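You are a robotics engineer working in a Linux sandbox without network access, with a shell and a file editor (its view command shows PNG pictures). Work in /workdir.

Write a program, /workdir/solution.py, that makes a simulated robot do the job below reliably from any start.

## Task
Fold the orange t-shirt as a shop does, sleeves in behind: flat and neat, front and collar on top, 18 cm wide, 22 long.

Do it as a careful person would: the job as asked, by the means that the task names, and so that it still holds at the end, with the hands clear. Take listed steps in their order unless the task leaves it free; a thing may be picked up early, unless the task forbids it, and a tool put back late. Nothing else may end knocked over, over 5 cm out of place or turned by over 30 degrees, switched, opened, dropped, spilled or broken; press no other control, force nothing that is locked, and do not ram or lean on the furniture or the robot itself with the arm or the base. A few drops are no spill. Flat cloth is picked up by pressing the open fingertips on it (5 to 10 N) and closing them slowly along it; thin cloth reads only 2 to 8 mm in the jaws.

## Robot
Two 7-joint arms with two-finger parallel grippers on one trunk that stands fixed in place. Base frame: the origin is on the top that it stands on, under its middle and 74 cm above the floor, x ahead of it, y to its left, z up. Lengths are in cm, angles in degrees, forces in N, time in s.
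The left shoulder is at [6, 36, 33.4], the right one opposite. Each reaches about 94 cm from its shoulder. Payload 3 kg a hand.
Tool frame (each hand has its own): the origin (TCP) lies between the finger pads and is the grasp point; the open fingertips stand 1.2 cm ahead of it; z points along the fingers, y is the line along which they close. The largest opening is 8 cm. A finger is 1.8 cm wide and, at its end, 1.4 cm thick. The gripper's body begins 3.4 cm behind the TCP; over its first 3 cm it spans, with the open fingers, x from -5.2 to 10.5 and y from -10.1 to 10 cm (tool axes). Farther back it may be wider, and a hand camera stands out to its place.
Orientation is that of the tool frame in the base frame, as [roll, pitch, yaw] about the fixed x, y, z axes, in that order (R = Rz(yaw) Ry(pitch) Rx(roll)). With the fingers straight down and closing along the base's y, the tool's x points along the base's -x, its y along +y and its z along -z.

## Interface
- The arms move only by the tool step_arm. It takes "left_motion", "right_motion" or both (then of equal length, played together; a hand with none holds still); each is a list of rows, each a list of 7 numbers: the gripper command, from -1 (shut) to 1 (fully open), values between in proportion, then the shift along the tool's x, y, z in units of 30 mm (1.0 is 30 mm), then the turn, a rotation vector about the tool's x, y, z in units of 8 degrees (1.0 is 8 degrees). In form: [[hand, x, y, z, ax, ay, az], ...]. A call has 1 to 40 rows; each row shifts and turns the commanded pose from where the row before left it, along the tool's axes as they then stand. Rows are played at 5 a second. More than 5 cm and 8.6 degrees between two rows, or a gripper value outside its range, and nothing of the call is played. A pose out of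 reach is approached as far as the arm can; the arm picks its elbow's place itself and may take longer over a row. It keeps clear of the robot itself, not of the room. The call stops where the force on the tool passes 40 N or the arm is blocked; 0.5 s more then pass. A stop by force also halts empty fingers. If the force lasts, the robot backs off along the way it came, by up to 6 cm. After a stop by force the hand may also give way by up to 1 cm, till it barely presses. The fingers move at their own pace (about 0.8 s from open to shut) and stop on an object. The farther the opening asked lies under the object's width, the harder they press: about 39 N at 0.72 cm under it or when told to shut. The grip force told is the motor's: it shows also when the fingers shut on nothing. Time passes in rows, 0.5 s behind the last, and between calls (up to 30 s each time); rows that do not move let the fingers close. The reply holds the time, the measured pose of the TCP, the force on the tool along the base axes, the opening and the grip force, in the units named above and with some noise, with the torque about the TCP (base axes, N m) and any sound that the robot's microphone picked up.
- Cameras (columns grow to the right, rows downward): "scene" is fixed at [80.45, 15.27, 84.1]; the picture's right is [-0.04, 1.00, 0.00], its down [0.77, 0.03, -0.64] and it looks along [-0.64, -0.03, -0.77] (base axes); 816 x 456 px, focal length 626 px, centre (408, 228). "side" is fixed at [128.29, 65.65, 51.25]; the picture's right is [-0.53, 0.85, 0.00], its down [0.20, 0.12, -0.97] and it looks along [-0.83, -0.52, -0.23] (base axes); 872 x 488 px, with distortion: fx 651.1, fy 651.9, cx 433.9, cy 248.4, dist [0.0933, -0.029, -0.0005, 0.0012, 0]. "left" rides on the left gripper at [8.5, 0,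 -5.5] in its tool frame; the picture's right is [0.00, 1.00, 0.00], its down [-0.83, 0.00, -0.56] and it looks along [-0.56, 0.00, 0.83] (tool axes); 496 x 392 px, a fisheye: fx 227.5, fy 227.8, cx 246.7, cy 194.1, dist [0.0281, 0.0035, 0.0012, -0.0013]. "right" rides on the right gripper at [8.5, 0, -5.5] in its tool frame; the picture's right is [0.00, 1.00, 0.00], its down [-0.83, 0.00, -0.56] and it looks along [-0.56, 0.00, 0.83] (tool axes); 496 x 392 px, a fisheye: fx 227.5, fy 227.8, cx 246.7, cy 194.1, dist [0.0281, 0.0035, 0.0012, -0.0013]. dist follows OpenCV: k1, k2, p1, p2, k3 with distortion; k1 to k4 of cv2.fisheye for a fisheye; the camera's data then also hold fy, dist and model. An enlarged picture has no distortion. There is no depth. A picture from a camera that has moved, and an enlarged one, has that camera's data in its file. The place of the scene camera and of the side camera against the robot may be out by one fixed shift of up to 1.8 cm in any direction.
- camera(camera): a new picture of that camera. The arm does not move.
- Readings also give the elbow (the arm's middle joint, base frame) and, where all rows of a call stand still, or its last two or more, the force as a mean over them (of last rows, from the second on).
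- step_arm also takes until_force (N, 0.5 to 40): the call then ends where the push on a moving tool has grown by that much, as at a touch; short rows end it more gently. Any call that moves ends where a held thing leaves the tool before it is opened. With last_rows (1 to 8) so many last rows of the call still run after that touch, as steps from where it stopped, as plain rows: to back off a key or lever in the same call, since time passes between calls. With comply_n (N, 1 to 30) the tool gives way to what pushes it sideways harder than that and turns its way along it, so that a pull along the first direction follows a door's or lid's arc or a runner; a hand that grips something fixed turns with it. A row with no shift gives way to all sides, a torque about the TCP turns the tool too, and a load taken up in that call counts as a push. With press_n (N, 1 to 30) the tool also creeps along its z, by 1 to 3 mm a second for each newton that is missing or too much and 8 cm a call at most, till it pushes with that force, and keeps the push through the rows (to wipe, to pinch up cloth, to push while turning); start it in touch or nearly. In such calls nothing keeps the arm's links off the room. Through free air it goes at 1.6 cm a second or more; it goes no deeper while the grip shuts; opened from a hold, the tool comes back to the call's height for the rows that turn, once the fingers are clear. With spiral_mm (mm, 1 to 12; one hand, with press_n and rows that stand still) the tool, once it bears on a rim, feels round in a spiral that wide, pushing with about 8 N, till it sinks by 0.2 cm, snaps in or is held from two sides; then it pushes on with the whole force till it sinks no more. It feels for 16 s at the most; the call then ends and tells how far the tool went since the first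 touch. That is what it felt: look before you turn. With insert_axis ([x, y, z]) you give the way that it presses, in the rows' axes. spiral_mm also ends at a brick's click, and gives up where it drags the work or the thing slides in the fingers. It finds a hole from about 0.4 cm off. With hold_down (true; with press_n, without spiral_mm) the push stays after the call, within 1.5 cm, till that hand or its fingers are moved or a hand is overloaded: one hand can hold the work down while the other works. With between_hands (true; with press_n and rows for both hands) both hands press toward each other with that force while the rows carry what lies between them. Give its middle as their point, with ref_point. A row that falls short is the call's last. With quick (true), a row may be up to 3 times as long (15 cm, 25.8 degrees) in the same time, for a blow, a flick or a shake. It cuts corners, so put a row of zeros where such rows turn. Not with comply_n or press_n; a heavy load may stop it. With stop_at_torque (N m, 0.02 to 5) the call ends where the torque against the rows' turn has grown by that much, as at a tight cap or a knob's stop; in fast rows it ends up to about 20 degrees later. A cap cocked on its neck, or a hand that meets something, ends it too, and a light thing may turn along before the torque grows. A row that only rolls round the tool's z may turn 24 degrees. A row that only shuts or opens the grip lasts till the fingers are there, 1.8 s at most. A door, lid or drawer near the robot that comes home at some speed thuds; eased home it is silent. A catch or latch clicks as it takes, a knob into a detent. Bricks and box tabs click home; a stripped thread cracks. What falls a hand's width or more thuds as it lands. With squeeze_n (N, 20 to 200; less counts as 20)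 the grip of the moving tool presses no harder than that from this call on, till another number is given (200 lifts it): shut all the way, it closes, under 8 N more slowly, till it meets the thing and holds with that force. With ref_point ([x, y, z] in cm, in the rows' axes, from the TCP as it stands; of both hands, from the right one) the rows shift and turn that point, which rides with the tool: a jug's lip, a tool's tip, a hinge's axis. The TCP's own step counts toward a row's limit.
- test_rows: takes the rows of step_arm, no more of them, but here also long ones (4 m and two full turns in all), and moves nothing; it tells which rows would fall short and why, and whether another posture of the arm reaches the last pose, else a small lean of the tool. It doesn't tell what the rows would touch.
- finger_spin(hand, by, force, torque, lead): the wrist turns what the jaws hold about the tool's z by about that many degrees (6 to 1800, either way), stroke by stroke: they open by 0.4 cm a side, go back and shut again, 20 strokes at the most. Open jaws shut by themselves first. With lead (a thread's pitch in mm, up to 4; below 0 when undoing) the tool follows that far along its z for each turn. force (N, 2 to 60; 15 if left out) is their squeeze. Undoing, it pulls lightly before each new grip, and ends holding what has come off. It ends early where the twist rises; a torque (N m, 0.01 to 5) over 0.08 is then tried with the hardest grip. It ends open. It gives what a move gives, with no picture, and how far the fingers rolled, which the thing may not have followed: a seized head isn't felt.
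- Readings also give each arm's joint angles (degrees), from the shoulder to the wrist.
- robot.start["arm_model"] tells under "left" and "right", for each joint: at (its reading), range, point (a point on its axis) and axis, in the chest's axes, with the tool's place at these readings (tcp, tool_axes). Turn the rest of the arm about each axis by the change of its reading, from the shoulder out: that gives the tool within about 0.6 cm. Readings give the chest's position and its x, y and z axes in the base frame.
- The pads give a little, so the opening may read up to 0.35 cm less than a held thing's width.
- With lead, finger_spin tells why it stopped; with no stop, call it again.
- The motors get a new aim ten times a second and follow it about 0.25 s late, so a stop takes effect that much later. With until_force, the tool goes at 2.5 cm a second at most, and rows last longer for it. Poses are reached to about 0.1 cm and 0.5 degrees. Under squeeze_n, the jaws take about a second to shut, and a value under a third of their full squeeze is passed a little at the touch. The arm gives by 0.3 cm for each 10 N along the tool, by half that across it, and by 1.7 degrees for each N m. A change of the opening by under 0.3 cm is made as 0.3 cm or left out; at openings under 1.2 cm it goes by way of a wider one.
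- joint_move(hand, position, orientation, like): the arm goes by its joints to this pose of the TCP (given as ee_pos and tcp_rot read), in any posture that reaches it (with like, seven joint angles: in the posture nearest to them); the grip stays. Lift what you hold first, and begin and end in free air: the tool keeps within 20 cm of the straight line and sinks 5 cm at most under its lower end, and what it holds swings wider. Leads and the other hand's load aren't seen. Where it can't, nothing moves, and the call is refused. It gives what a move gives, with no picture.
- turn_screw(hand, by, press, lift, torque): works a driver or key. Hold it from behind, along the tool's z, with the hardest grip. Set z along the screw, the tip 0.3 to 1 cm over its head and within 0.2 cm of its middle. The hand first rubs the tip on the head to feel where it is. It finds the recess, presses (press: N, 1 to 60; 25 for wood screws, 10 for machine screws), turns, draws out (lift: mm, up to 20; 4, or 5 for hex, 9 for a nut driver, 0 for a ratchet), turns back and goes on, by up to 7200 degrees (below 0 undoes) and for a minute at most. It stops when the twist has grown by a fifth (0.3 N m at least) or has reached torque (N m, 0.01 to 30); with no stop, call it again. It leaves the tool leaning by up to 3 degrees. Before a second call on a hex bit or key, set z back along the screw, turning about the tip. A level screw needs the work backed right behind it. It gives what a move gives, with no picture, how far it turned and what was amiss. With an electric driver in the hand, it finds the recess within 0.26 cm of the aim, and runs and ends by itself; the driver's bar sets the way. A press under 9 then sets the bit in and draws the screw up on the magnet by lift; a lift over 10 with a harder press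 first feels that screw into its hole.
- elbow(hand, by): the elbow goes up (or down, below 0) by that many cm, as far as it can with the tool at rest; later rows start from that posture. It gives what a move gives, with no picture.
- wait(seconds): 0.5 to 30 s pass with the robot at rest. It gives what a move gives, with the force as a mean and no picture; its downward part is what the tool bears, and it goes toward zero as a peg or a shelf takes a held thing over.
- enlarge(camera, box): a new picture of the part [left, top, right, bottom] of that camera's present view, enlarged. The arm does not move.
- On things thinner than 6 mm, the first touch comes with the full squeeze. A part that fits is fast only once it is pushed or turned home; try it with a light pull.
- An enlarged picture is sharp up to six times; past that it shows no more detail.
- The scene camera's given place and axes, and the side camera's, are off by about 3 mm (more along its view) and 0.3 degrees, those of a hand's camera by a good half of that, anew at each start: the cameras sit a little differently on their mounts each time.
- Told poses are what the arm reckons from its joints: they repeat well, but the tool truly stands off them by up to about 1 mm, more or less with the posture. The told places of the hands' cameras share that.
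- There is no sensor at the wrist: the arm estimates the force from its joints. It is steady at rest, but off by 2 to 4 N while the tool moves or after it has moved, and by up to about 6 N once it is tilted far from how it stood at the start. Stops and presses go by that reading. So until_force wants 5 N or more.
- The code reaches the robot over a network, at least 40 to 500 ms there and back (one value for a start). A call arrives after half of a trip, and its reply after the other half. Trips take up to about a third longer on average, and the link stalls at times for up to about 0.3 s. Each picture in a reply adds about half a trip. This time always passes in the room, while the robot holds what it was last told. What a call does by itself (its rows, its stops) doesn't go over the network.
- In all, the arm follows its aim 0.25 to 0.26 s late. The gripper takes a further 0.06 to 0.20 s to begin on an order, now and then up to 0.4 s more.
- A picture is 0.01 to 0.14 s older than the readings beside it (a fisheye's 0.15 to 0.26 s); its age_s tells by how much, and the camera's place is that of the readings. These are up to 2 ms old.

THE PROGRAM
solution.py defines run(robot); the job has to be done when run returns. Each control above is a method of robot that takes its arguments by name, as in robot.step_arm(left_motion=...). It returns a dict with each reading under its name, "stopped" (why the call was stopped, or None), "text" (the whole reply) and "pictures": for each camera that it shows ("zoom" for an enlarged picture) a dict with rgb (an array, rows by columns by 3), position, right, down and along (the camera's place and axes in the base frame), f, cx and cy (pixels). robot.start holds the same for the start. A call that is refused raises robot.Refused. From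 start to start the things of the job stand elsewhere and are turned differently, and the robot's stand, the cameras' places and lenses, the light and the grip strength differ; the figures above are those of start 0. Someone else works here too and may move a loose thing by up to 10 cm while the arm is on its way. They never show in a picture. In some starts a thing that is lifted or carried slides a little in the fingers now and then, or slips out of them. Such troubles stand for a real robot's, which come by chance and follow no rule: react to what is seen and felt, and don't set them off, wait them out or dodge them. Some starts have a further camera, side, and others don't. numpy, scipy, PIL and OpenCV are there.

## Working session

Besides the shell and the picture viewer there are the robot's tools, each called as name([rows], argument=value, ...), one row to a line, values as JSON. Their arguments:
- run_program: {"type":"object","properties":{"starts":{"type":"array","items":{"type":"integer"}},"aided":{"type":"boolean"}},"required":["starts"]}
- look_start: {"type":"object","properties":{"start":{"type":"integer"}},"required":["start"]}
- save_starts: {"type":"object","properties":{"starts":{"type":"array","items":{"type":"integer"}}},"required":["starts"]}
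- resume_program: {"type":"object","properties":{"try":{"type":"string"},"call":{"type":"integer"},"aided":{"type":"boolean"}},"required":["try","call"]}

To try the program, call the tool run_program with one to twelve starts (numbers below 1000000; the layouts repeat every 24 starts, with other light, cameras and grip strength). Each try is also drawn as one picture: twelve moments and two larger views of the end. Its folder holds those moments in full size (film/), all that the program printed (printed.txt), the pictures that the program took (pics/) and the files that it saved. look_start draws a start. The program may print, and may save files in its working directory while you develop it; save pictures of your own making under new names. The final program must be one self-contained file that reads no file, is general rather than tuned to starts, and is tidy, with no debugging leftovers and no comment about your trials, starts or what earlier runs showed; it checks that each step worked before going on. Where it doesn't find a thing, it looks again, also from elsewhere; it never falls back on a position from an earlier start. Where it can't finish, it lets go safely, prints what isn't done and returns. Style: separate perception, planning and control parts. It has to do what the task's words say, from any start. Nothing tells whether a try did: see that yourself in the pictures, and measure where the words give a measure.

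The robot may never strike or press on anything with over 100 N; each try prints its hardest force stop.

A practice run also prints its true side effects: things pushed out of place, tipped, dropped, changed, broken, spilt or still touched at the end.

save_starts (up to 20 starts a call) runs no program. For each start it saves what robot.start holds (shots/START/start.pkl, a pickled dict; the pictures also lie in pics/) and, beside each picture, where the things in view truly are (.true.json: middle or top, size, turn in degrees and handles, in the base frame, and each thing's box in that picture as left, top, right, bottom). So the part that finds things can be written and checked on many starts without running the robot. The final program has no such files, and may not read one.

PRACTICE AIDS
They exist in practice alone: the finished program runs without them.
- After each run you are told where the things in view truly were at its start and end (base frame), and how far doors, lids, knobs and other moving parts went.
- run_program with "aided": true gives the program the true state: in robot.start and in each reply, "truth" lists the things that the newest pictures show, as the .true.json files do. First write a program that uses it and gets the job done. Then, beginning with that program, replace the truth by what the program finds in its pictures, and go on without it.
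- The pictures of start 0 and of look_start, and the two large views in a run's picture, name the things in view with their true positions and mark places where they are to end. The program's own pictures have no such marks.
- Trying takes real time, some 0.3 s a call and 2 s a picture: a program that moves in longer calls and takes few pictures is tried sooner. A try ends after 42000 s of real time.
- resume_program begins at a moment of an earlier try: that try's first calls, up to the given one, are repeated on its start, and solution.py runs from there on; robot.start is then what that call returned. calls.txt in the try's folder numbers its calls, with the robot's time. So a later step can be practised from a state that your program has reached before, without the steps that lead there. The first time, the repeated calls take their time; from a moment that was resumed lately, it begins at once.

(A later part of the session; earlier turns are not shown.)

```bash
cd /workdir && cat src/h_control.py dev/logged.py dev/x2.py
```

```text
LOOK = {s: np.array([33.0, 15 * SIGN[s], 35.0, -90 * SIGN[s], 0.0, 0.0]) for s in SIDES}
WIDE_OPEN = 8.0
SHUT = 0.0
FINGER_WIDTH = 1.8
ARM_GIVE = 0.02
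RANK_COST = 25.0


@dataclass
class Reach:
    """Which hands take which pinches, and how they get there."""
    sides: tuple
    pinches: list
    route: list
    motion: Motion


class Hands:
    """Moves both hands and checks from the readings that they did as told."""

    def __init__(self, robot):
        self.robot = robot
        chest = np.array(robot.start["chest position"])
        self.arms = {s: Arm(s, robot.start["arm_model"][s], chest) for s in SIDES}
        self.planner = MotionPlanner(self.arms)
        self.opening = {s: WIDE_OPEN for s in SIDES}
        self.states = {s: LOOK[s] / 2 for s in SIDES}
        self.holding, self.grip_options = (), {}
        self._read(robot.start)

    def _read(self, reply):
        self.reply = reply
        self.joints = {s: np.radians(reply[s + "_joint angles"]) for s in SIDES}
        for s in SIDES:
            rot = Rot.from_euler("xyz", reply[s + "_tcp_rot"], degrees=True).as_matrix()
            self.states[s] = np.r_[reply[s + "_ee_pos"] + TIP_AHEAD * rot[:, 2], angles_of(rot, self.states[s][3])]

    def _step(self, paths, **options):
        """One call that takes the hands through the given states, a row for each."""
        motions = {}
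        for s, path in paths.items():
            pos, rot = tool_pose(np.vstack([self.states[s], path]))
            moves = np.stack([np.diff(pos, axis=0) / 3, np.degrees(turn_between(rot[:-1], rot[1:])) / 8], 1)
            grip = np.full(len(path), self.opening[s] / 4 - 1)
            motions[s + "_motion"] = np.column_stack([grip, (moves @ rot[:-1]).reshape(-1, 6)]).tolist()
        try:
            reply = self.robot.step_arm(**motions, **options)
        except self.robot.Refused as refusal:
            raise Trouble(f"a move was refused: {refusal}") from refusal
        aims = {**self.states, **{s: np.array(path[-1]) for s, path in paths.items()}}
        self.states = {s: (self.states[s] + aims[s]) / 2 for s in SIDES}
        self._read(reply)
        if reply["stopped"]:
            return reply["stopped"]
        if any(norm(self.states[s][:3] - aims[s][:3]) > 1.5 for s in SIDES):
            return "an arm fell short of its goal"
        self.states = aims
        return None

    def _stay(self, sides, rows=1, **options):
        return self._step({s: np.tile(self.states[s], (rows, 1)) for s in sides}, **options)

    def _play(self, states, pace=4.5):
        """Pass through the states at `pace` cm a row."""
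        corners = np.array([np.vstack([self.states[s], states[s]]) for s in states])
        pos, _ = tool_pose(corners)
        turns = norm(np.diff(corners[..., 3:], axis=1))
        spans = np.maximum(norm(np.diff(pos, axis=1)) / pace, turns / 7.2).max(0)
        rows = np.concatenate([np.linspace(corners[:, i], corners[:, i + 1], int(np.ceil(n + 1e-6)) + 1)[1:]
                               for i, n in enumerate(spans)])
        for part in np.array_split(rows, -(-len(rows) // 40)):
            stopped = self._step(dict(zip(states, np.swapaxes(part, 0, 1))))
            if stopped:
                raise Trouble(stopped)

    def _plan(self, keys, rounds=12):
        """Plan for the hands that have keys; a hand without any gets out of the way."""
        count = len(next(iter(keys.values())))
        aside = {s: [Key(np.array([40, 33 * SIGN[s], 40]), LOOK[s][3], slack=(10, 0, 0))] * count for s in SIDES}
        return self.planner.plan(self.joints, self.states, {**aside, **keys}, rounds)

    def tips(self):
        return np.array([self.states[s][:3] for s in self.holding])

    def look(self):
        """Take the empty hands above the table and return what their cameras see."""
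        if any(norm(self.states[s] - LOOK[s]) > 2 for s in SIDES):
            self.opening = {s: WIDE_OPEN for s in SIDES}
            halfway = {s: (self.states[s] + LOOK[s]) / 2 for s in SIDES}
            motion = self._plan({s: [Key(h[:3] + [3, 0, 3], h[3], h[4:], (8, 40, 25)),
                                     Key(LOOK[s][:3], LOOK[s][3], slack=(0, 0, 0))] for s, h in halfway.items()})
            if motion.breach < 1.5:
                self._play(motion.states)
            else:
                self._play({s: [np.r_[at(state, max(state[2], 18)), state[3:]]] for s, state in self.states.items()})
            self._settle_postures()
        return [View(self.robot.camera(camera=s)["pictures"][s]) for s in SIDES]

    def _settle_postures(self):
        """Take an arm to its looking pose by its joints, if it is not there with its elbow on top."""
        for s in SIDES + SIDES[:1]:
            if abs(self.joints[s][2]) > np.radians(10) or norm(self.states[s][:3] - LOOK[s][:3]) > 2:
                pos, rot = tool_pose(LOOK[s])
                q = np.radians([[40, -25, 0, 135, 0, 65, -50]])
                for _ in range(30):
                    q = self.arms[s].follow(q * (np.arange(7) != 2), pos[None], rot[None])
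                euler = Rot.from_matrix(rot).as_euler("xyz", degrees=True)
                with contextlib.suppress(self.robot.Refused):
                    self._read(self.robot.joint_move(hand=s, position=pos.tolist(), orientation=euler.tolist(),
                                                     like=np.degrees(q[0]).tolist()))
                    self.states[s][3] = LOOK[s][3] + wrap(self.states[s][3] - LOOK[s][3])

    @staticmethod
    def _carry_keys(headings, tips, vias):
        """Keys for hands that hold cloth at `tips`; two hands turn with the line between them."""
        lines = np.unwrap([bearing(t[0] - t[-1]) for t in [tips] + [v.tips for v in vias]], period=360)
        return {s: [Key(v.tips[i], headings[s] + line - lines[0], v.lean) for v, line in zip(vias, lines[1:])]
                for i, s in enumerate(headings)}

    def _approach(self, side, pinch, flip):
        middle = bearing(pinch.point - self.arms[side].base) - 45 * SIGN[side]
        heading = middle + wrap(bearing(pinch.closing) + 90 + flip - middle)
        tip, now = at(pinch.point, CLOTH_LEVEL), self.states[side]
        return [Key((tip + now[:3]) / 2 + 4 * UP, (heading + now[3]) / 2, slack=(8, 60, 30)),
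                Key(tip, heading, slack=(0, pinch.slack, 20), level=True, back=8),
                Key(tip, tied=True, back=1.3)]

    def _approaches(self, side, spot):
        """The easiest ways for one hand to take one of a spot's pinches."""
        found = []
        for pinch, flip in itertools.product(spot, (0, 180)):
            keys = self._approach(side, pinch, flip)
            motion = self._plan({side: keys}, rounds=5)
            if motion.breach < 1.3:
                found.append((motion.cost + pinch.cost, pinch, keys))
        return [way[1:] for way in sorted(found, key=lambda way: way[0])[:4]]

    def reach(self, spots, routes):
        """The best safe way to pinch the spots, one hand for each, and carry them along a route; or None.

        `routes` gives the routes, best first, for the pinches in the order left hand, right hand.
        """
        if len(spots) == 1:
            shares = [((s,), spots) for s in SIDES]
        else:
            shares = [(SIDES, (a, b)) for a, b in (spots, spots[::-1]) if unit(a[0].point - b[0].point)[1] > -0.6]
        choices = []
        for sides, ordered in shares:
            found = []
            for ways in itertools.product(*map(self._approaches, sides, ordered)):
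                pinches, keys = zip(*ways)
                if routes(pinches):
                    motion = self._plan(dict(zip(sides, keys)), rounds=7)
                    found += [(motion.cost + sum(p.cost for p in pinches), sides, pinches, keys)] * bool(motion.breach < 1.2)
            choices += sorted(found, key=lambda c: c[0])[:6]
        best, least = None, np.inf
        for base_cost, sides, pinches, keys in sorted(choices, key=lambda c: c[0]):
            for rank, route in enumerate(routes(pinches)):
                if base_cost + RANK_COST * rank > least:
                    break
                onward = self._carry_keys({s: k[1].heading for s, k in zip(sides, keys)}, [p.point for p in pinches], route)
                motion = self._plan({s: k + onward[s] for s, k in zip(sides, keys)})
                cost = motion.cost + RANK_COST * rank + sum(p.cost for p in pinches)
                if motion.safe and cost < least:
                    best, least = Reach(sides, pinches, route, motion), cost
        return best

    def hover(self, reach):
        """Take the open fingers above their spots."""
        self.opening.update({s: p.opening for s, p in zip(reach.sides, reach.pinches)})
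        self._play({s: states[:2] for s, states in reach.motion.states.items()})

    def press(self, reach):
        """Lower the fingertips step by step till they bear on the cloth."""
        self.holding = reach.sides
        states = np.array([reach.motion.states[s][2] for s in self.holding])
        states[:, :2] = [p.point for p in reach.pinches]
        floor = FINGER_WIDTH / 2 * np.sin(np.radians(norm(states[:, 4:]))) + 0.05
        states[:, 2] = floor + [p.thickness for p in reach.pinches]
        idle = self._pushes()
        self._play({s: [reach.motion.states[s][2] + p.thickness * np.r_[UP, 0, 0, 0], state]
                    for s, p, state in zip(self.holding, reach.pinches, states)}, pace=2.4)
        for _ in range(6):
            pushes = self._pushes() - idle
            change = np.select([pushes < 4.0, pushes < 6.5, pushes > 15], [-0.45, -0.12, (pushes - 10) * ARM_GIVE])
            heights = np.maximum(states[:, 2] + change, floor)
            if np.abs(heights - states[:, 2]).max() < 0.05:
                return
            states[:, 2] = heights
            self._play({s: [state] for s, state in zip(self.holding, states)})

    def close(self):
        """Close the fingers along the cloth."""
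        self.opening.update({s: SHUT for s in self.holding})
        self._stay(self.holding, **self.grip_options)
        self._check_hold()

    def _pushes(self):
        return np.array([self.reply[s + "_wrist_force"][2] for s in self.holding])

    def _check_hold(self):
        if any(self.reply[s + "_grip_width"] < 0.1 for s in self.holding):
            raise Trouble("there is no cloth between the fingers")

    def way(self, vias):
        """A motion that takes what the hands hold through the vias."""
        return self._plan(self._carry_keys({s: self.states[s][3] for s in self.holding}, self.tips(), vias))

    def carry(self, motion, part=slice(None), pace=4.5):
        self._play({s: states[part] for s, states in motion.states.items()}, pace)
        self._check_hold()

    def raise_elbows(self):
        for s in SIDES:
            if abs(np.sin(self.joints[s][1]) * np.sin(self.joints[s][2])) > 0.2:
                with contextlib.suppress(self.robot.Refused):
                    self._read(self.robot.elbow(hand=s, by=10))

    def stretch(self, limit):
        """Draw the hands apart till the cloth between them is taut, and return their distance."""
        left, right = self.tips()
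        steps = np.arange(0.5, max(1.0, (limit - norm(left - right)) / 2), 0.5)[:40, None]
        self._step({s: self.states[s] + SIGN[s] * steps * np.r_[unit(left - right), 0, 0, 0] for s in SIDES}, until_force=6)
        self._check_hold()
        return float(norm(np.subtract(*self.tips())))

    def release(self, opening=3.0, away=(0.0, 0.0)):
        """Let go and draw the fingers out of the cloth."""
        sides, self.holding = self.holding, ()
        self.opening.update({s: opening for s in sides})
        self._stay(sides)
        keys = {s: [Key(self.states[s][:3] + at(away, 2), self.states[s][3], self.states[s][4:], (1.5, 10, 15), back=5)]
                for s in sides}
        self._play(self._plan(keys).states, pace=3.0)


import time, json, traceback
T0 = time.time()
np.set_printoptions(precision=1, suppress=True, linewidth=200)
def log(*a):
    with open('log.txt', 'a') as f: print(*a, file=f)
class Guard(BaseException): pass
class Logged:
    def __init__(self, robot, limit):
        self.r, self.start, self.Refused, self.limit, self.n = robot, robot.start, robot.Refused, limit, 0
        self.truth = None
    def __getattr__(self, name):
        def call(**kw):
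            t = time.time()
            if t - T0 > self.limit: raise Guard()
            out = getattr(self.r, name)(**kw); self.n += 1
            self.truth = ([x for x in out.get('truth', []) if 'shirt' in x['name']] + [self.truth])[0]
            opts = {k: (len(v) if k.endswith('motion') else v) for k, v in kw.items() if k not in ('like', 'position', 'orientation')}
            log(f"  #{self.n} {name} {opts} t={out.get('clock')} real={time.time()-t:.0f} T={time.time()-T0:.0f} stop={out.get('stopped')}")
            for s in ('left', 'right'):
                if s + '_motion' in kw or kw.get('hand') == s:
                    log(f"      {s[0]} p={out[s+'_ee_pos']} F={out[s+'_wrist_force']} w={out[s+'_grip_width']} q={np.round(out[s+'_joint angles']).astype(int).tolist()}")
            if 'press_n' in kw and self.n < 25: log('      text', out['text'][:400].replace('\n', ' | '))
            if name == 'camera' and kw['camera'] == 'right': log('TRUTH', self.n, json.dumps(self.truth))
            return out
        return call
LAYOUT_X = [52.58,52.87,54.61,50.75,49.51,59.2,53.34,55.14,50.96,55.7,58.53,43.11,53.6,56.77,48.34,46.42,47.0,54.75,47.51,53.88,47.93,51.52,36.03,48.7]
LAYOUT_R = [53.56,43.28,49.44,68.23,66.09,68.26,48.2,44.55,55.2,56.25,48.04,48.31,52.6,55.38,59.44,54.04,51.48,58.08,61.04,56.4,57.45,64.87,48.0,50.73]
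def layout(robot):
    return int(np.argmin(np.abs(np.array(LAYOUT_X) - robot.start['left_ee_pos'][0]) + np.abs(np.array(LAYOUT_R) - robot.start['right_ee_pos'][0])))

# first pair, station, shift, cross hands, squeeze
VAR = {3: 'NB out - 2 20', 4: 'NB out - 1 0', 5: 'AB out - 2 0', 6: 'NB in pinch 2 0', 10: 'AB in press 1 20', 12: 'NB in pinch 1 20', 13: 'AB mid - 1 20', 8: 'NB mid - 2 0',
       1: 'NB in - 2 0', 2: 'NA in - 1 0', 11: 'AB in - 2 20', 17: 'NB in - 1 20'}
KP = np.array([(-15, 0), (15, 0), (24.5, 29.8), (-24.5, 29.8), (0, 37.)])
def march(sc, p, d, edge=99):
    pts = p + np.arange(0, 30, 0.25)[:, None] * d
    return pts[np.argmax((lookup(sc.depth, pts) < 0) | (pts[:, 0] > edge))]
def rigid(P, idx, down):
    Q = KP[:, ::-1] * [1, 1 if down else -1]; a, b = Q[idx] - Q[idx].mean(0), P[idx] - P[idx].mean(0)
    up = unit([(a * b).sum(), (a[:, 0] * b[:, 1] - a[:, 1] * b[:, 0]).sum()]); R = np.array([up, left_of(up)])
    o = P[idx].mean(0) - Q[idx].mean(0) @ R
    return o, up, norm(Q @ R + o - P)
class X:
    def __init__(self, robot, limit):
        self.R = Logged(robot, limit); self.h = Hands(self.R); self.lay = layout(robot)
        self.v = dict(zip('pair station shift cross squeeze'.split(), VAR.get(self.lay, VAR[3]).split()))
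        if self.v['squeeze'] != '0': self.h.grip_options = {'squeeze_n': 20}
        self.edge = 60; log('VARIANT', self.lay, self.v)
    def look(self):
        self.sc = Scene(self.h.look()); t = self.R.truth; self.edge = self.sc.edge = min(self.edge, self.sc.edge)
        self.R.enlarge(camera='left', box=[106, 0, 386, 280])
        self.P = np.array(t['own_corners'] + [t['neck']])[:, :2]
        log('LOOK area', self.sc.area, 'edge', self.edge)
        return self.sc
    def reach(self, spots, routes):
        if not all(spots): return log('reach: no pinch')
        t = time.time(); r = self.h.reach(spots, routes)
        log('reach', [s[0].point for s in spots], r and (r.sides, round(r.motion.cost), round(r.motion.breach, 2), [(p.point, round(bearing(p.closing))) for p in r.pinches], [r.motion.states[s][[1, -1]].ravel() for s in r.sides]), round(time.time() - t, 1))
        return r
    def take(self, r):
        self.h.hover(r)
        for s in r.sides: self.R.camera(camera=s)
        self.h.press(r); self.h.close()
    def let_go(self, vias, away=2.5):
        self.R.camera(camera='scene'); self.h.release(3.0, away * unit((vias[-1].tips - vias[-2].tips).mean(0)[:2]))
    def tip_near(self, p, tol=3.5):
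        q = min((t[0] for t in self.sc.tips()), key=lambda q: norm(q - p))
        return q if norm(q - p) < tol else None
    def spread(self, pts, thick):
        log('STEP spread'); h = self.h
        spots = [p if isinstance(p, list) else spot_at(self.sc, p, 3.4, thick) for p in pts]; x = min(self.edge - 17, 32); A = np.array
        up = lambda ps: hoist(ps, HOLD, 0) + [Via(pair(HOLD, 0, span(ps) + 2))]
        r = self.reach(spots, lambda ps: [up(ps) + lay(A([x, -23. * s]), A([x, 25. * s]), -90 * s, max(24, span(ps)), 40) for s in (1, -1)]) or self.reach(spots, lambda ps: [up(ps)])
        if not r: return False
        self.take(r); h.carry(r.motion, slice(3, 6)); w = 0.94 * h.stretch(54); log('WIDTH', w); h.raise_elbows(); self.R.camera(camera='scene')
        if w < 34: opts = [lay(A([x - k, -23. * s]), A([x + k, 25. * s]), (2.5 * k - 90) * s, w, 40) for s in (1, -1) for k in (0, 3)]
        else: opts = [lay(A([x0, 0.]), A([min(self.edge - 2, 48), 0]), 0, w, 30 if w > 41 else 34) for x0 in (13, 16, 19)]
        ms = [(h.way(v), v) for v in opts]; log('lay options', [(round(m.cost), round(m.breach, 2)) for m, _ in ms])
        m, v = min(ms, key=lambda mv: mv[0].cost * (w < 34) + 1000 * max(mv[0].breach - 1, 0))
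        h.carry(m, slice(1)); h.carry(m, slice(1, None), 3.5); self.let_go(v)
        return True
    def by_hem(self):
        pts = [self.tip_near(p) for p in self.P[:2]]
        if pts[0] is None or pts[1] is None or norm(pts[0] - pts[1]) < 13: return False
        log('STEP hem'); h = self.h; known = norm(pts[0] - pts[1]) > 27.5
        xc = 32.5 if self.edge > 55 else self.edge - (13.5 if self.v['station'] == 'in' else 19.5)
        def routes(ps):
            out = []; w = span(ps) + 30 - norm(self.P[0] - self.P[1])
            left_has_2 = norm(ps[0].point - self.P[1]) < norm(ps[1].point - self.P[1])
            for x, y0, y1 in ((xc, 26.5, 18), (xc + 1.5, 24, 20)):
                for s in ((1, -1) if self.lay % 2 else (-1, 1)):
                    tw = -90 * s * (1 if left_has_2 else -1); a, b = np.array([x, -s * y0]), np.array([x, s * y1])
                    out.append(hoist(ps, a, tw) + lay(a, b, tw, w, 38))
            return out
        r = self.reach([spot_at(self.sc, p, 3.4, 0.2) for p in pts], routes)
        if not r: return False
        self.take(r); h.carry(r.motion, slice(3, 6)); self.R.camera(camera='scene'); h.carry(r.motion, slice(6, None), 3.5); self.let_go(r.route)
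        return True
    def stroke(self, spots, routes, away=2.0):
        r = self.reach(spots, routes)
        if not r: return False
        self.take(r); self.h.carry(r.motion, slice(3, None), 2.8); self.let_go(r.route, away)
        return True
    def side(self, o, up, out, pull):
        P = lambda u, v: o + u * out + v * up
        ax = unit(0.84 * out - 0.55 * up); cuff = march(self.sc, P(14, 32.3), ax, self.edge)
        hem = max(self.P[:2], key=lambda h: h @ out)
        log('STEP side', o, up, out, pull)
        spots = [spot_at(self.sc, cuff, 3.4), spot_at(self.sc, hem, 3.0)]
        if self.stroke(spots, lambda ps: [fold_over(ps, P(9.3, 0), out, pull)]): return
        self.stroke([spot_at(self.sc, P(19, 30), 3.4), spots[1]], lambda ps: [fold_over(ps, P(9.3, 0), out, 0)]) or \
            [(self.stroke([s], lambda ps: [fold_over(ps, P(9.3, 0), out, 0)]), self.look()) for s in spots]
    def fold(self):
        o, up, _ = rigid(self.P, [0, 1, 4], True); sg = np.sign(left_of(up)[0]); outer, inner = (1, 0) if sg > 0 else (0, 1)
        def relook(k):
            self.look(); o, up, _ = rigid(self.P, [k, 4], True); return o, up, sg * left_of(up), (o + 20 * up)[0]
        out, xc = sg * left_of(up), (o + 20 * up)[0]
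        if xc < 28.5 and self.v['station'] != 'mid':
            self.side(o, up, out, self.edge - 11.5 - xc); o, up, out, xc = relook(inner)
            self.side(o, up, -out, 1.0)
        else:
            self.side(o, up, -out, 1.0); o, up, out, xc = relook(outer); P = lambda u, v: o + u * out + v * up
            d = np.array([self.edge - 22.5 - xc, 0])
            if self.v['shift'] == 'pinch':
                log('STEP shift pinch')
                self.stroke([spot_at(self.sc, march(self.sc, P(0, v), -out), 3.0, 0.5) for v in (7, 31)], lambda ps: [drag(ps, k * d) for k in (1, .8, .6)], 0)
                o, up, out, xc = relook(outer)
            if self.v['shift'] == 'press':
                log('STEP shift press'); h = self.h
                r = self.reach([[Pinch(P(0, 7), up, 5, 0.3, 45)], [Pinch(P(4, 32), up, 3, 0.6, 45)]], lambda ps: [[Via(np.array([at(p.point + d, 0.5) for p in ps]))]])
                if r:
                    h.hover(r); h.press(r)
                    h._play({s: [np.r_[r.motion.states[s][-1, :2], h.states[s][2] + 0.12, r.motion.states[s][-1, 3:]]] for s in SIDES}, 2.0)
                    h.holding = (); h._play({s: [h.states[s] + [0, 0, 7, 0, 0, 0]] for s in SIDES})
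                o, up, out, xc = relook(outer)
            self.side(o, up, out, max(1.0, 29 - xc) if self.v['cross'] == '2' else 1.0)
        sc = self.look(); log('STEP cross')
        (cx, cy), dims, ang = cv2.minAreaRect(sc.outline.astype(np.float32)); up = toward(bearing(up) + wrap(ang - bearing(up), 90)); out = left_of(up); c = np.array([cx, cy])
        tops = [march(sc, c + u * out, up) for u in ((7, -7) if self.v['cross'] == '2' else (0,))]
        top = ((sc.outline - c) @ up).max(); log('NOTE dims', dims)
        routes = lambda ps: [fold_over(ps, c + (top - 22.7) * up, up, 1.0, 0.75, 2.5)]
        (len(tops) == 2 and self.stroke([[Pinch(p - 2.7 * up, toward(bearing(up) + a), 3.4, 0.5, cost=abs(a)) for a in (0, 30, -30)] for p in tops], routes)) or \
            self.stroke([[Pinch(march(sc, c, up) - 2.8 * up, up, 3.6, 0.4)]], routes)
        sc = self.look(); log('NOTE final', cv2.minAreaRect(sc.outline.astype(np.float32))[1], sc.area); self.R.enlarge(camera='right', box=[106, 0, 386, 280])
    def run(self):
        fails = hems = 0
        for step in range(9):
            try:
                sc = self.look(); P = self.P
                fits = [rigid(P, [0, 1, 4], d) for d in (False, True)]; down = int(fits[1][2][[0, 1, 4]].max() < fits[0][2][[0, 1, 4]].max()); res = fits[down][2]
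                log('FRAME', down, res)
                if hems and down and res[[0, 1, 4]].max() < 2.5 and (res.max() < 5 or hems > 1): return self.fold()
                if np.ptp(sc.outline @ toward(np.arange(0, 180, 10)).T, axis=0).max() < 31 and step < 2:
                    Q = np.array([[20.6, 6.0], [11.8, 3.4], [9.0, 0.4], [27.0, 3.9], [16.3, -10.1]]); a, b = Q - Q.mean(0), P - P.mean(0)
                    e = unit([(a * b).sum(), (a[:, 0] * b[:, 1] - a[:, 1] * b[:, 0]).sum()]); f = lambda q: (q - Q.mean(0)) @ [e, left_of(e)] + P.mean(0)
                    T = {k: min(sc.outline, key=lambda p: norm(p - f(q))) for k, q in {'N': (17, -13), 'B': (28, 9.5), 'A': (7.0, 0.3)}.items()}
                    T['A'] = [Pinch(f(np.array([9.0, 0.2])), toward(bearing(e) + a), 3.6, 0.4, cost=abs(a - 90) / 5) for a in (90, 55, 125)]
                    if any(self.spread([T[k] for k in pr], 0.8) and not log('NOTE pair', pr) for pr in dict.fromkeys([self.v['pair'], 'NB', 'AB', 'NA'])): continue
                if sc.area > 520 and self.by_hem(): hems += 1; continue
                ab = [self.tip_near(p) for p in P[2:4]]
                if ab[0] is not None and ab[1] is not None and norm(ab[0] - ab[1]) > 14 and self.spread(ab, 0.3): continue
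                tips = [t[0] for t in sc.tips()]
                if not any(self.spread(ab, 0.4) for ab in sorted(itertools.combinations(tips, 2), key=lambda ab: abs(norm(ab[0] - ab[1]) - 30))[:4]): return
            except Trouble as e:
                log("TROUBLE", e, [f.name for f in traceback.extract_tb(e.__traceback__)]); fails += 1; h = self.h
                if fails > 3: return
                if h.holding and h.tips()[:, 2].max() > 12:
                    try: h.carry(h.way([Via(h.tips() * [0, 0.5, 0] + [30, 0, 7])] if len(h.holding) == 1 else [Via(pair(np.array([30, 0, 7.]), 0, 24))]))
                    except Trouble as e: log('TROUBLE2', e)
                if h.holding: h.release(5)
def run(robot):
    try: X(robot, 3900).run()
    except Guard: log('GUARD')
    except Exception: log(traceback.format_exc())
```

```bash
cd /workdir && cat dev/mock.py tmp/m2.py dev/looks.py dev/all_looks.py dev/brief.py dev/draw.py dev/load.py dev/why.py dev/gap.py dev/sub.py; ls runs; nproc; free -g
```

```text
exec(open('/workdir/dev/load.py').read())
HALF=[(15,0),(15,26),(20.4,23.5),(24.5,29.8),(15,36.5),(5,40),(3,37.5)]
TPL=np.array(HALF+[(-u,v) for u,v in HALF[::-1]],float)
def flat(o,ang,down=True):
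    up=toward(ang); ac=left_of(up)*(1 if down else -1); P=lambda p:np.array(o)+np.array(p)[...,:1]*ac+np.array(p)[...,1:]*up
    return P(TPL),P([(-15,0),(15,0),(24.5,29.8),(-24.5,29.8),(0,37.)])
def heap(c):
    a=np.arange(0,360,30); return c+toward(a)*np.array([9,12,8,9,9,8,11,8,9,13,8,9])[:,None], c+np.array([[2,6],[-7,3],[-9,0],[9,5],[-2,-10.]])
def real_heap(i):
    t=json.load(open(f'/workdir/shots/{i}/pics/000_scene.true.json'))['things']; t=[x for x in t if 'shirt' in x['name']][0]
    P=np.array(t['own_corners']+[t['neck']])[:,:2]; Q=np.array([[20.6,6.0],[11.8,3.4],[9.0,0.4],[27.0,3.9],[16.3,-10.1]]); a,b=Q-Q.mean(0),P-P.mean(0)
    e=unit([(a*b).sum(),(a[:,0]*b[:,1]-a[:,1]*b[:,0]).sum()]); return (np.load('/workdir/dev/heap.npy')-Q.mean(0))@[e,left_of(e)]+P.mean(0),P
def folded(o,ang,lo,hi):
    pts,k=flat(o,ang); ac=left_of(toward(ang)); ac=ac*np.sign(ac[0]); u=(pts-o)@ac
    return pts+np.outer(np.clip(u,lo,hi)-u,ac),k
def strip():
    return np.array([[31,-23],[38,-12],[36,10],[31,25],[27,10],[22,-12.]]),np.array([[33,0],[31,-22],[28,-18],[31,24],[30,3.]])
class Mock:
    class Refused(Exception): pass
    def __init__(s,i,script):
        s.start=start(i); s.script=script; s.k=0; s.t=0
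        s.arms={k:Arm(k,s.start['arm_model'][k],np.array(s.start['chest position'])) for k in SIDES}
        s.q={k:np.radians([s.start[k+'_joint angles']]) for k in SIDES}; s.w={k:8 for k in SIDES}; s.held=0; s.stretch=3
    def pose(s,k):
        p,R,_,_=s.arms[k].forward(s.q[k]); return p[0],R[0]
    def reply(s):
        o={'clock':round(s.t,1),'stopped':None,'text':f'held {s.held:.0f}'}
        for k in SIDES:
            p,R=s.pose(k); o[k+'_ee_pos']=p.round(2).tolist(); o[k+'_tcp_rot']=Rot.from_matrix(R).as_euler('xyz',degrees=True).tolist()
            o[k+'_joint angles']=np.degrees(s.q[k][0]).tolist(); o[k+'_grip_width']=max(s.w[k],0.35); o[k+'_wrist_force']=[0,0,float(max(0,1.6-p[2])*30)]
        t=np.c_[s.script[min(s.k,len(s.script)-1)][1],np.zeros(5)].tolist()
        o['truth']=[{'name':'shirt','own_corners':t[:4],'neck':t[4]}]
        return o
    def step_arm(s,until_force=None,press_n=None,squeeze_n=None,**m):
        rel=False
        for k in SIDES:
            rows=m.get(k+'_motion')
            if not rows: continue
            assert len(rows)<=40
            if until_force: rows=rows[:s.stretch]
            p,R=s.pose(k)
            for r in np.array(rows):
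                if norm(r[1:4])*3>5 or norm(r[4:])*8>8.6: raise s.Refused(f'long row {r}')
                p=p+R@r[1:4]*3; R=R@turn(np.radians(r[4:]*8))
                if press_n: p=p+R[:,2]*(p[2]-1.5)
                for _ in range(3): s.q[k]=s.arms[k].follow(s.q[k],p[None],R[None])
                w=(r[0]+1)*4; rel|=s.w[k]==0 and w>0; s.w[k]=w
            n=len(rows)
        s.t+=n*.2+.7; s.k+=rel; s.held+=(n*.2+.7)*(min(s.w.values())==0)
        return {**s.reply(),'stopped':until_force and 'force'}
    def joint_move(s,hand,position,orientation,like):
        s.q[hand]=np.radians([like]); return s.reply()
    def camera(s,camera):
        if camera not in SIDES: return {}
        p,R=s.pose(camera); d=dict(s.start['pictures'][camera])
        d.update(position=p+R@[8.5,0,-5.5],right=R@[0,1,0],down=R@unit([-.83,0,-.56]),along=R@unit([-.56,0,.83]))
        v=View(d); g=np.stack(np.meshgrid(np.arange(496),np.arange(392)),-1); xy=np.clip(v.on_level(g,0.5)[...,:2],-500,500)
        m=np.zeros(GRID.shape[:2],np.uint8); cv2.fillPoly(m,[((s.script[min(s.k,len(s.script)-1)][0]-CORNER)/CELL)[:,::-1].astype(np.int32)],1)
        d['rgb']=np.where(lookup(m,xy)[...,None]>.5,[190,110,45],[150,125,85]).astype(np.uint8)
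        return {'pictures':{camera:d},'truth':s.reply()['truth']}
    def elbow(s,hand,by):
        p,R=s.pose(hand)
        for i in range(40): s.q[hand]=s.arms[hand].follow(s.q[hand]*np.where(np.arange(7)==2,.8 if i<35 else 1,1),p[None],R[None])
        return s.reply()
    def enlarge(s,**k): return {}
exec(open('/workdir/dev/mock.py').read()); exec(open('/workdir/dev/logged.py').read()); exec(compile(open('/workdir/dev/x2.py').read(),'x2','exec'))
def log(*a):
    if not str(a[0]).startswith(('  ','TRUTH','LOOK')): print(' '.join(map(str,a)).replace('array','').replace('np.float64','').replace('  ',' ')[:330],flush=True)
mode=sys.argv[1]
for i in map(int,sys.argv[2:]):
    if mode=='heap':
        VAR[i]=os.environ.get('PAIR','NB')+' out - 2 0'
        x=X(Mock(i,[real_heap(i)]),999); x.take=lambda r:(_ for _ in ()).throw(Guard())
        try: x.run()
        except Guard: pass
        continue
    v=VAR[i].split(); wall=i in (1,2,11,17)
    if wall: seq=[flat((34,18),-90),folded((34,18),-90,-9,99),folded((35,18),-90,-9,9)]
    elif v[1]=='mid': seq=[flat((25.5,19),-90),folded((24.5,19),-90,-9,99),folded((29,19),-90,-9,9)]
    elif v[1]=='out': seq=[flat((25.5,19),-90),folded((33.5,19),-90,-99,9),folded((33,19),-90,-9,9)]
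    else: seq=[flat((31.5,19),-90),folded((31,19),-90,-9,99),folded((23,19),-90,-9,99),folded((29,19),-90,-9,9)]
    M=Mock(i,[real_heap(i),flat((17,0),0,False) if v[0]=='AB' else flat((27,-15),75,bool(i%2))]+seq); M.stretch=28 if v[0]=='AB' else 3
    x=X(M,999); x.edge=60 if wall else 45; x.run(); print('sim',M.t,'held',M.held)
exec(open('/workdir/dev/load.py').read()); exec(open('/workdir/dev/draw.py').read())
import re
def looks(run):
    """(left pic, right pic, truth, step before) of every look from above in a run"""
    L=sorted(glob.glob(f'{run}/pics/*_left.png'))[1:]; R=sorted(glob.glob(f'{run}/pics/*_right.png'))[1:]
    T=[]; step=''
    for l in open(f'{run}/log.txt'):
        if l.startswith('STEP'): step=l.split()[1]
        if l.startswith('TROUBLE'): step+='!'
        if l.startswith('TRUTH'): T.append((json.loads(l.split(' ',2)[2]),step,int(l.split()[1])))
    out=[]
    for a,b,(t,st,n) in zip(L,R,T):
        if abs(json.load(open(a[:-4]+'.json'))['position'][2]-41.7)<1: out.append((a,b,t,st,n))
    return out
def mark(im,t,k=2):
    if t:
        for p,n in zip(t['own_corners']+[t['neck']],'12ABN'): cv2.circle(im,px(p,k),3,(255,255,255),-1); cv2.putText(im,n,px(p,k)+[4,-4],0,.6,(0,0,255),2)
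if __name__=='__main__':
    ims=[]; cols=int(sys.argv[1]); first=int(sys.argv[2])
    for run in sys.argv[3:]:
        row=[]
        for a,b,t,st,n in looks('/workdir/runs/'+run)[first:first+cols]:
            try: sc=Scene([View(pic(a)),View(pic(b))]); im=draw_scene(sc)
            except Trouble: im=np.zeros((592,768,3),np.uint8)
            mark(im,t); im=im[90:520,110:660].copy(); cv2.putText(im,f'{run} #{n} {st}',(4,22),0,.75,(255,255,0),2); row.append(im)
        ims+=row+[np.zeros((430,550,3),np.uint8)]*(cols-len(row))
    tile(ims,cols,'/workdir/tmp/s.jpg',min(430,int(1650/cols*430/550)))
__name__='x'
exec(open('/workdir/dev/looks.py').read())
# all_looks.py cols height first runs...: every look of the runs, in one sheet
ims=[]
for run in sys.argv[4:]:
    for a,b,t,st,n in looks('/workdir/runs/'+run)[int(sys.argv[3]):]:
        try: sc=Scene([View(pic(a)),View(pic(b))]); im=draw_scene(sc)
        except Trouble: im=np.zeros((592,768,3),np.uint8)
        mark(im,t); im=im[70:530,110:660].copy(); cv2.putText(im,f'{run} #{n} {st}',(4,22),0,.8,(255,255,0),2); ims.append(im)
tile(ims,int(sys.argv[1]),'/workdir/tmp/s.jpg',int(sys.argv[2])); print(len(ims))
import sys,re
# one line per call: number, rows, options, sim time, real time, widths, z, Fz
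for run in sys.argv[1].split(','):
    lo,hi=(int(sys.argv[2]),int(sys.argv[3])) if len(sys.argv)>2 else (0,999)
    n=0; last=0; out=''
    for l in open(f'/workdir/runs/{run}/log.txt'):
        m=re.match(r"  #(\d+) (\w+) (\{.*\}) t=(\S+) real=(\d+) T=(\d+) stop=(.*)",l)
        if m:
            n=int(m[1]); o=eval(m[3])
            if m[4]=='None': continue
            rows=o.pop('left_motion',0); rows=o.pop('right_motion',rows); t=float(m[4])
            if lo<=n<=hi: out+=f"\n#{n} {'' if m[2]=='step_arm' else m[2]} r{rows} {o or ''} dt={t-last:.1f} real={m[5]} {'' if m[7]=='None' else m[7][8:90]}"
            last=t
        elif not lo<=n<=hi: continue
        elif (m:=re.match(r"      (\w) p=(\[.*?\]) F=(\[.*?\]) w=(\S+)",l)):
            p=eval(m[2]); out+=f" | {m[1]} {p[0]:.0f},{p[1]:.0f},{p[2]:.2f} Fz={eval(m[3])[2]} w={m[4]}"
        elif re.match('STEP|TROU|WIDTH|GUARD|NOTE|Trace',l): out+='\n'+l.strip()[:150]
    print('==',run,out)
def top(im,k=2):
    # table map -> picture with x down, y right
    return cv2.resize(np.clip(im,0,255).astype(np.uint8),None,fx=k,fy=k,interpolation=cv2.INTER_LINEAR)
def px(p,k=2):
    return np.round(((np.asarray(p)[...,:2]-CORNER)/CELL*k+(k-1)/2)[...,::-1]).astype(np.int32)
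def draw_scene(sc,k=2,which=None):
    w=np.array([m.seen for m in sc.maps])[...,None]*1.0; rgb=np.exp([m.light for m in sc.maps])-4
    im=(rgb*w).sum(0)/np.maximum(w.sum(0),1) if which is None else rgb[which]
    im=top(im*210/np.median(im[sc.mask][:,0]),k)
    cv2.polylines(im,[px(sc.outline,k)],True,(0,255,255),1)
    cv2.polylines(im,[px([[sc.edge,-40],[sc.edge,40]],k)],False,(255,0,255),1)
    for c in cv2.findContours(sc.print.astype(np.uint8),0,1)[0]: cv2.polylines(im,[c*k],True,(255,0,0),1)
    return im
def draw_pinch(im,p,k,col=(255,255,255)):
    for s in (1,-1):
        c=p.point+s*p.closing*(p.opening/2+.7)
        cv2.polylines(im,[px(c+np.array([[1,1],[1,-1],[-1,-1],[-1,1]])@[.7*p.closing,.9*left_of(p.closing)],k)],True,col,1)
import sys, glob, time, os
os.environ.setdefault('OMP_NUM_THREADS','1'); os.environ.setdefault('OPENBLAS_NUM_THREADS','1')
sys.path.insert(0,'/workdir/dev')
from util import *
for _f in sorted(glob.glob('/workdir/src/*.py')): exec(compile(open(_f).read(),_f,'exec'))
np.set_printoptions(precision=1,suppress=True,linewidth=170)
def why(mp,joints,states,m):
    out=[]; balls={}
    path=np.array([np.vstack([states[s],m.states[s]]) for s in SIDES])
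    dense=np.concatenate([np.linspace(path[:,i],path[:,i+1],9)[1:] for i in range(path.shape[1]-1)])
    for j,s in enumerate(SIDES):
        arm=mp.arms[s]; q=joints[s][None]; Q=[]; P,R=tool_pose(dense[:,j])
        for p,r in zip(P,R): q=arm.follow(arm.follow(q,p[None],r[None]),p[None],r[None]); Q.append(q[0])
        Q=np.array(Q); tcp,c=arm.spheres(Q); balls[s]=c
        for name,b in dict(fixed=1-(mp._gaps(c[:,:-2],mp.FIXED[None,:,:3],mp.FIXED[:,3])-Arm.RADII[:-2])/2,wall=1-(np.minimum(c[...,0]-mp.WALLS[0],mp.WALLS[1]-c[...,0])-Arm.RADII)/2,table=1-(c[...,2]-Arm.RADII+.5)/2,swivel=(np.abs(np.sin(Q[:,1:2])*np.sin(Q[:,2:3]))-.3)/.4,ik=norm(tcp-P)[:,None]-.3,joint=1-np.minimum(Q-mp.EASY[:,0],mp.EASY[:,1]-Q)/mp.JOINT_MARGIN).items():
            t,k=np.unravel_index(b.argmax(),b.shape)
            if b.max()>.8: out.append(f'{s[0]}.{name}[{k}]={b.max():.1f}@{(t+1)/8-1:.1f}')
    b=1-(mp._gaps(balls['left'],balls['right'],Arm.RADII)-Arm.RADII)/2; t,k=np.unravel_index(b.argmax(),b.shape)
    if b.max()>.8: out.append(f'arms[{k}]={b.max():.1f}@{(t+1)/8-1:.1f}')
    return ' '.join(out)
_plan=MotionPlanner.plan
def plan_dbg(self,joints,states,keys,**k):
    m=_plan(self,joints,states,keys,**k)
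    if not m.safe: log('   unsafe',len(keys['left']),round(m.breach,1),[int(keys[s][min(1,len(keys[s])-1)].heading) for s in SIDES],why(self,joints,states,m))
    return m
MotionPlanner.plan=plan_dbg
exec(open('/workdir/dev/load.py').read())
S=start(3); arms={s:Arm(s,S['arm_model'][s],np.array(S['chest position'])) for s in SIDES}; F=MotionPlanner.FIXED
def gaps(ql,qr,goal=None):
    c={};Q={}
    for i,(s,q) in enumerate(zip(SIDES,(ql,qr))):
        q=np.radians([q])
        if goal:
            p,R=tool_pose(np.array(goal[i],float))
            for _ in range(5): q=arms[s].follow(q,p[None],R[None])
        c[s]=arms[s].spheres(q)[1][0]; Q[s]=q
    d=norm(c['left'][:,None]-c['right'])-Arm.RADII[:,None]-Arm.RADII
    o=[('arms',[(int(k//d.shape[1]),int(k%d.shape[1]),round(float(d.flat[k]),1)) for k in np.argsort(d.ravel())[:4]])]
    for s in SIDES:
        d=norm(c[s][:-2,None]-F[:,:3])-Arm.RADII[:-2,None]-F[:,3]
        o.append((s,[(int(k//d.shape[1]),F[k%d.shape[1]].tolist(),round(float(d.flat[k]),1)) for k in np.argsort(d.ravel())[:1]]))
    return o,Q
def sub(p,*pairs):
    s=open(p).read()
    for a,b in pairs:
        assert a in s,(p,a)
        s=s.replace(a,b)
    open(p,'w').write(s)
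003_start0
004_start10
004_start12
004_start13
004_start4
005_start11
005_start13
005_start17
005_start19
005_start22
005_start4
006_start0
006_start22
007_start0
007_start1
007_start10
007_start11
007_start12
007_start13
007_start17
007_start2
007_start3
007_start4
007_start5
007_start6
008_start1
008_start10
008_start11
008_start12
008_start13
008_start17
008_start2
008_start3
008_start4
008_start5
008_start6
008_start8
009_start1
010_start2
2
               total        used        free      shared  buff/cache   available
Mem:               3           0           3           0           0           3
Swap:              0           0           0
```

```bash
cd /workdir && python3 dev/all_looks.py 5 265 1 008_start1 008_start2 008_start3 008_start4 008_start5 008_start6 008_start8 008_start10 008_start11 008_start12 008_start13 008_start17
```

```text
25
```

View /workdir/tmp/s.jpg

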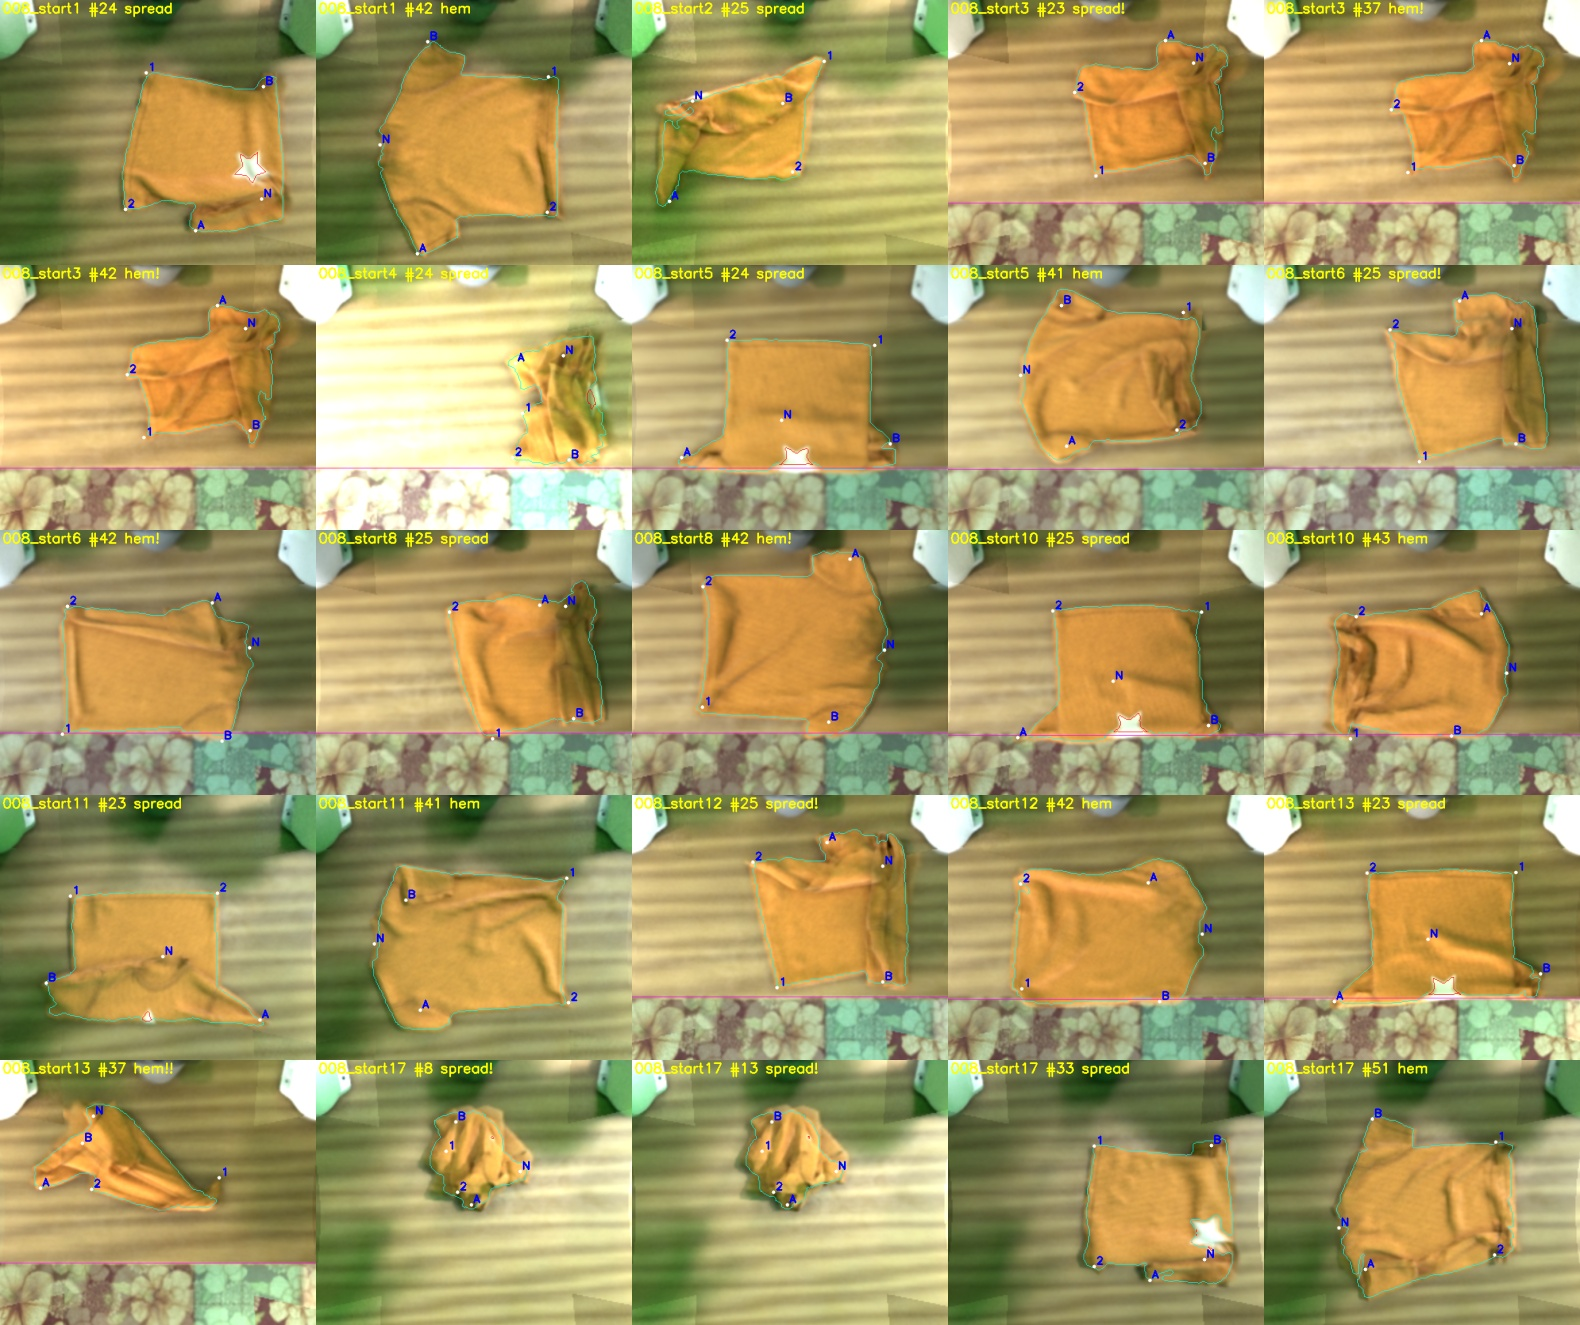

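```bash
cd /workdir && cat dev/util.py; cat tmp/t2.py; ls runs/008_start5/pics | grep png | tr '\n' ' '; python3 - <<'E'
import glob,cv2,numpy as np
for r in sorted(glob.glob('/workdir/runs/00[78]_*')):
    print(r[-11:],' | '.join(' '.join(str(int(np.median(cv2.imread(f)[60:220,120:380,2]))) for f in sorted(glob.glob(r+f'/pics/*_{c}.png'))) for c in ('left','right','scene')))
E
```

```text
import json, cv2, numpy as np, pickle, glob
def pic(path):
    d=json.load(open(path[:-4]+'.json')); d['rgb']=cv2.imread(path)[:,:,::-1].copy(); return d
def start(i): return pickle.load(open(f'/workdir/shots/{i}/start.pkl','rb'))
def tile(ims,cols,out,h=None):
    if h: ims=[cv2.resize(im,(int(im.shape[1]*h/im.shape[0]),h),interpolation=cv2.INTER_AREA) for im in ims]
    rows=[np.hstack(ims[i:i+cols]) for i in range(0,len(ims),cols)]
    W=max(r.shape[1] for r in rows)
    cv2.imwrite(out,np.vstack([np.pad(r,((0,0),(0,W-r.shape[1]),(0,0))) for r in rows])[:,:,::-1])
exec(open('/workdir/dev/load.py').read())
import re
ims=[]
for run in sys.argv[2:]:
    run='runs/008_start'+run; S=sorted(glob.glob(run+'/pics/*scene.png'))[1:]; L=open(run+'/log.txt').read().split('\n'); P=[]; last={}
    for l in L:
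        if m:=re.match(r"      (\w) p=(\[.*?\])",l): last[m[1]]=eval(m[2])
        if "'camera': 'scene'" in l: P.append(np.mean(list(last.values()),0))
    for k in map(int,sys.argv[1].split(',')):
        v=View(pic(S[k])); c=P[k]-[0,0,18*(P[k][2]>20)]; m=v.project(c)[0]; z=(7 if P[k][2]>20 else 9)*norm(c-v.pos)/v.focal[0]
        im=cv2.warpAffine(v.rgb,np.array([[z,0,200-z*m[0]],[0,z,190-z*m[1]]]),(400,380),flags=cv2.INTER_CUBIC); cv2.putText(im,run[9:],(4,18),0,.6,(255,255,0),2); ims.append(im)
tile(ims,4,'tmp/s.jpg')
000_left.png 000_right.png 000_scene.png 000_side.png 002_left.png 003_right.png 004_zoom.png 008_left.png 009_right.png 019_scene.png 023_scene.png 029_left.png 030_right.png 031_zoom.png 034_left.png 035_right.png 041_scene.png 043_scene.png 049_left.png 050_right.png 051_zoom.png 054_left.png 055_right.png 064_scene.png /007_start0 98 113 106 113 115 123 127 | 95 95 82 94 96 87 84 | 71 162
/007_start1 90 96 102 94 107 | 69 105 101 107 113 | 35
007_start10 79 110 115 95 135 114 115 106 | 113 116 104 111 120 117 116 108 | 89 77
007_start11 87 74 77 75 81 79 73 89 93 | 40 73 82 76 65 78 63 84 62 | 32 31 32 31
007_start12 73 87 88 89 91 91 | 86 105 96 99 88 91 | 66
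007_start13 106 88 82 84 86 92 78 82 | 100 96 95 125 89 94 97 88 | 54 163 158
007_start17 81 78 88 72 91 85 87 | 37 96 94 89 98 94 96 | 28 52
/007_start2 65 76 78 76 71 64 73 | 54 79 82 46 81 87 85 | 59 76
/007_start3 86 116 109 111 92 111 | 103 100 108 98 99 107 | 46
/007_start4 76 86 89 88 85 87 82 | 95 109 97 92 98 108 103 | 79 43
/007_start5 109 128 130 123 130 140 123 114 123 | 124 141 124 135 146 132 131 124 139 | 51 136 141
/007_start6 76 94 105 96 107 106 108 101 | 107 106 111 105 104 96 105 111 | 41 114
/008_start1 90 96 103 105 90 109 | 69 105 79 101 102 125 | 35 30 120 48 58
008_start10 79 110 101 131 58 133 103 | 113 116 109 104 129 118 111 | 89 71 61 40 66
008_start11 87 74 87 87 90 84 83 | 40 73 52 94 53 86 104 | 32 32 33 33 33 33 33
008_start12 73 86 100 97 96 99 109 | 86 105 104 98 109 109 93 | 66 145 63 60
008_start13 106 88 86 99 97 91 90 | 100 96 83 103 96 95 46 | 54 161 49
008_start17 81 78 77 84 80 79 82 85 71 | 37 96 87 101 60 99 55 97 50 | 28 63 24 48 24 82
/008_start2 65 76 66 74 72 | 54 79 55 90 63 | 59 67 77 70
/008_start3 86 116 51 125 115 105 111 118 | 103 101 109 96 97 105 102 103 | 46 128
/008_start4 76 86 86 85 94 | 95 109 104 99 78 | 79 43 43 43
/008_start5 109 128 126 133 110 145 74 | 124 141 117 161 162 157 91 | 51 128 70 47 75 143
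/008_start6 76 95 83 108 105 109 119 | 107 106 101 112 127 120 130 | 41 112 38 38
/008_start8 76 122 124 118 146 131 138 | 95 103 86 106 80 125 122 | 32 29 103 36
```

```bash
cd /workdir && python3 tmp/t2.py 2 1 5 6 8 10 11 12 17
```

```text
(no output)
```

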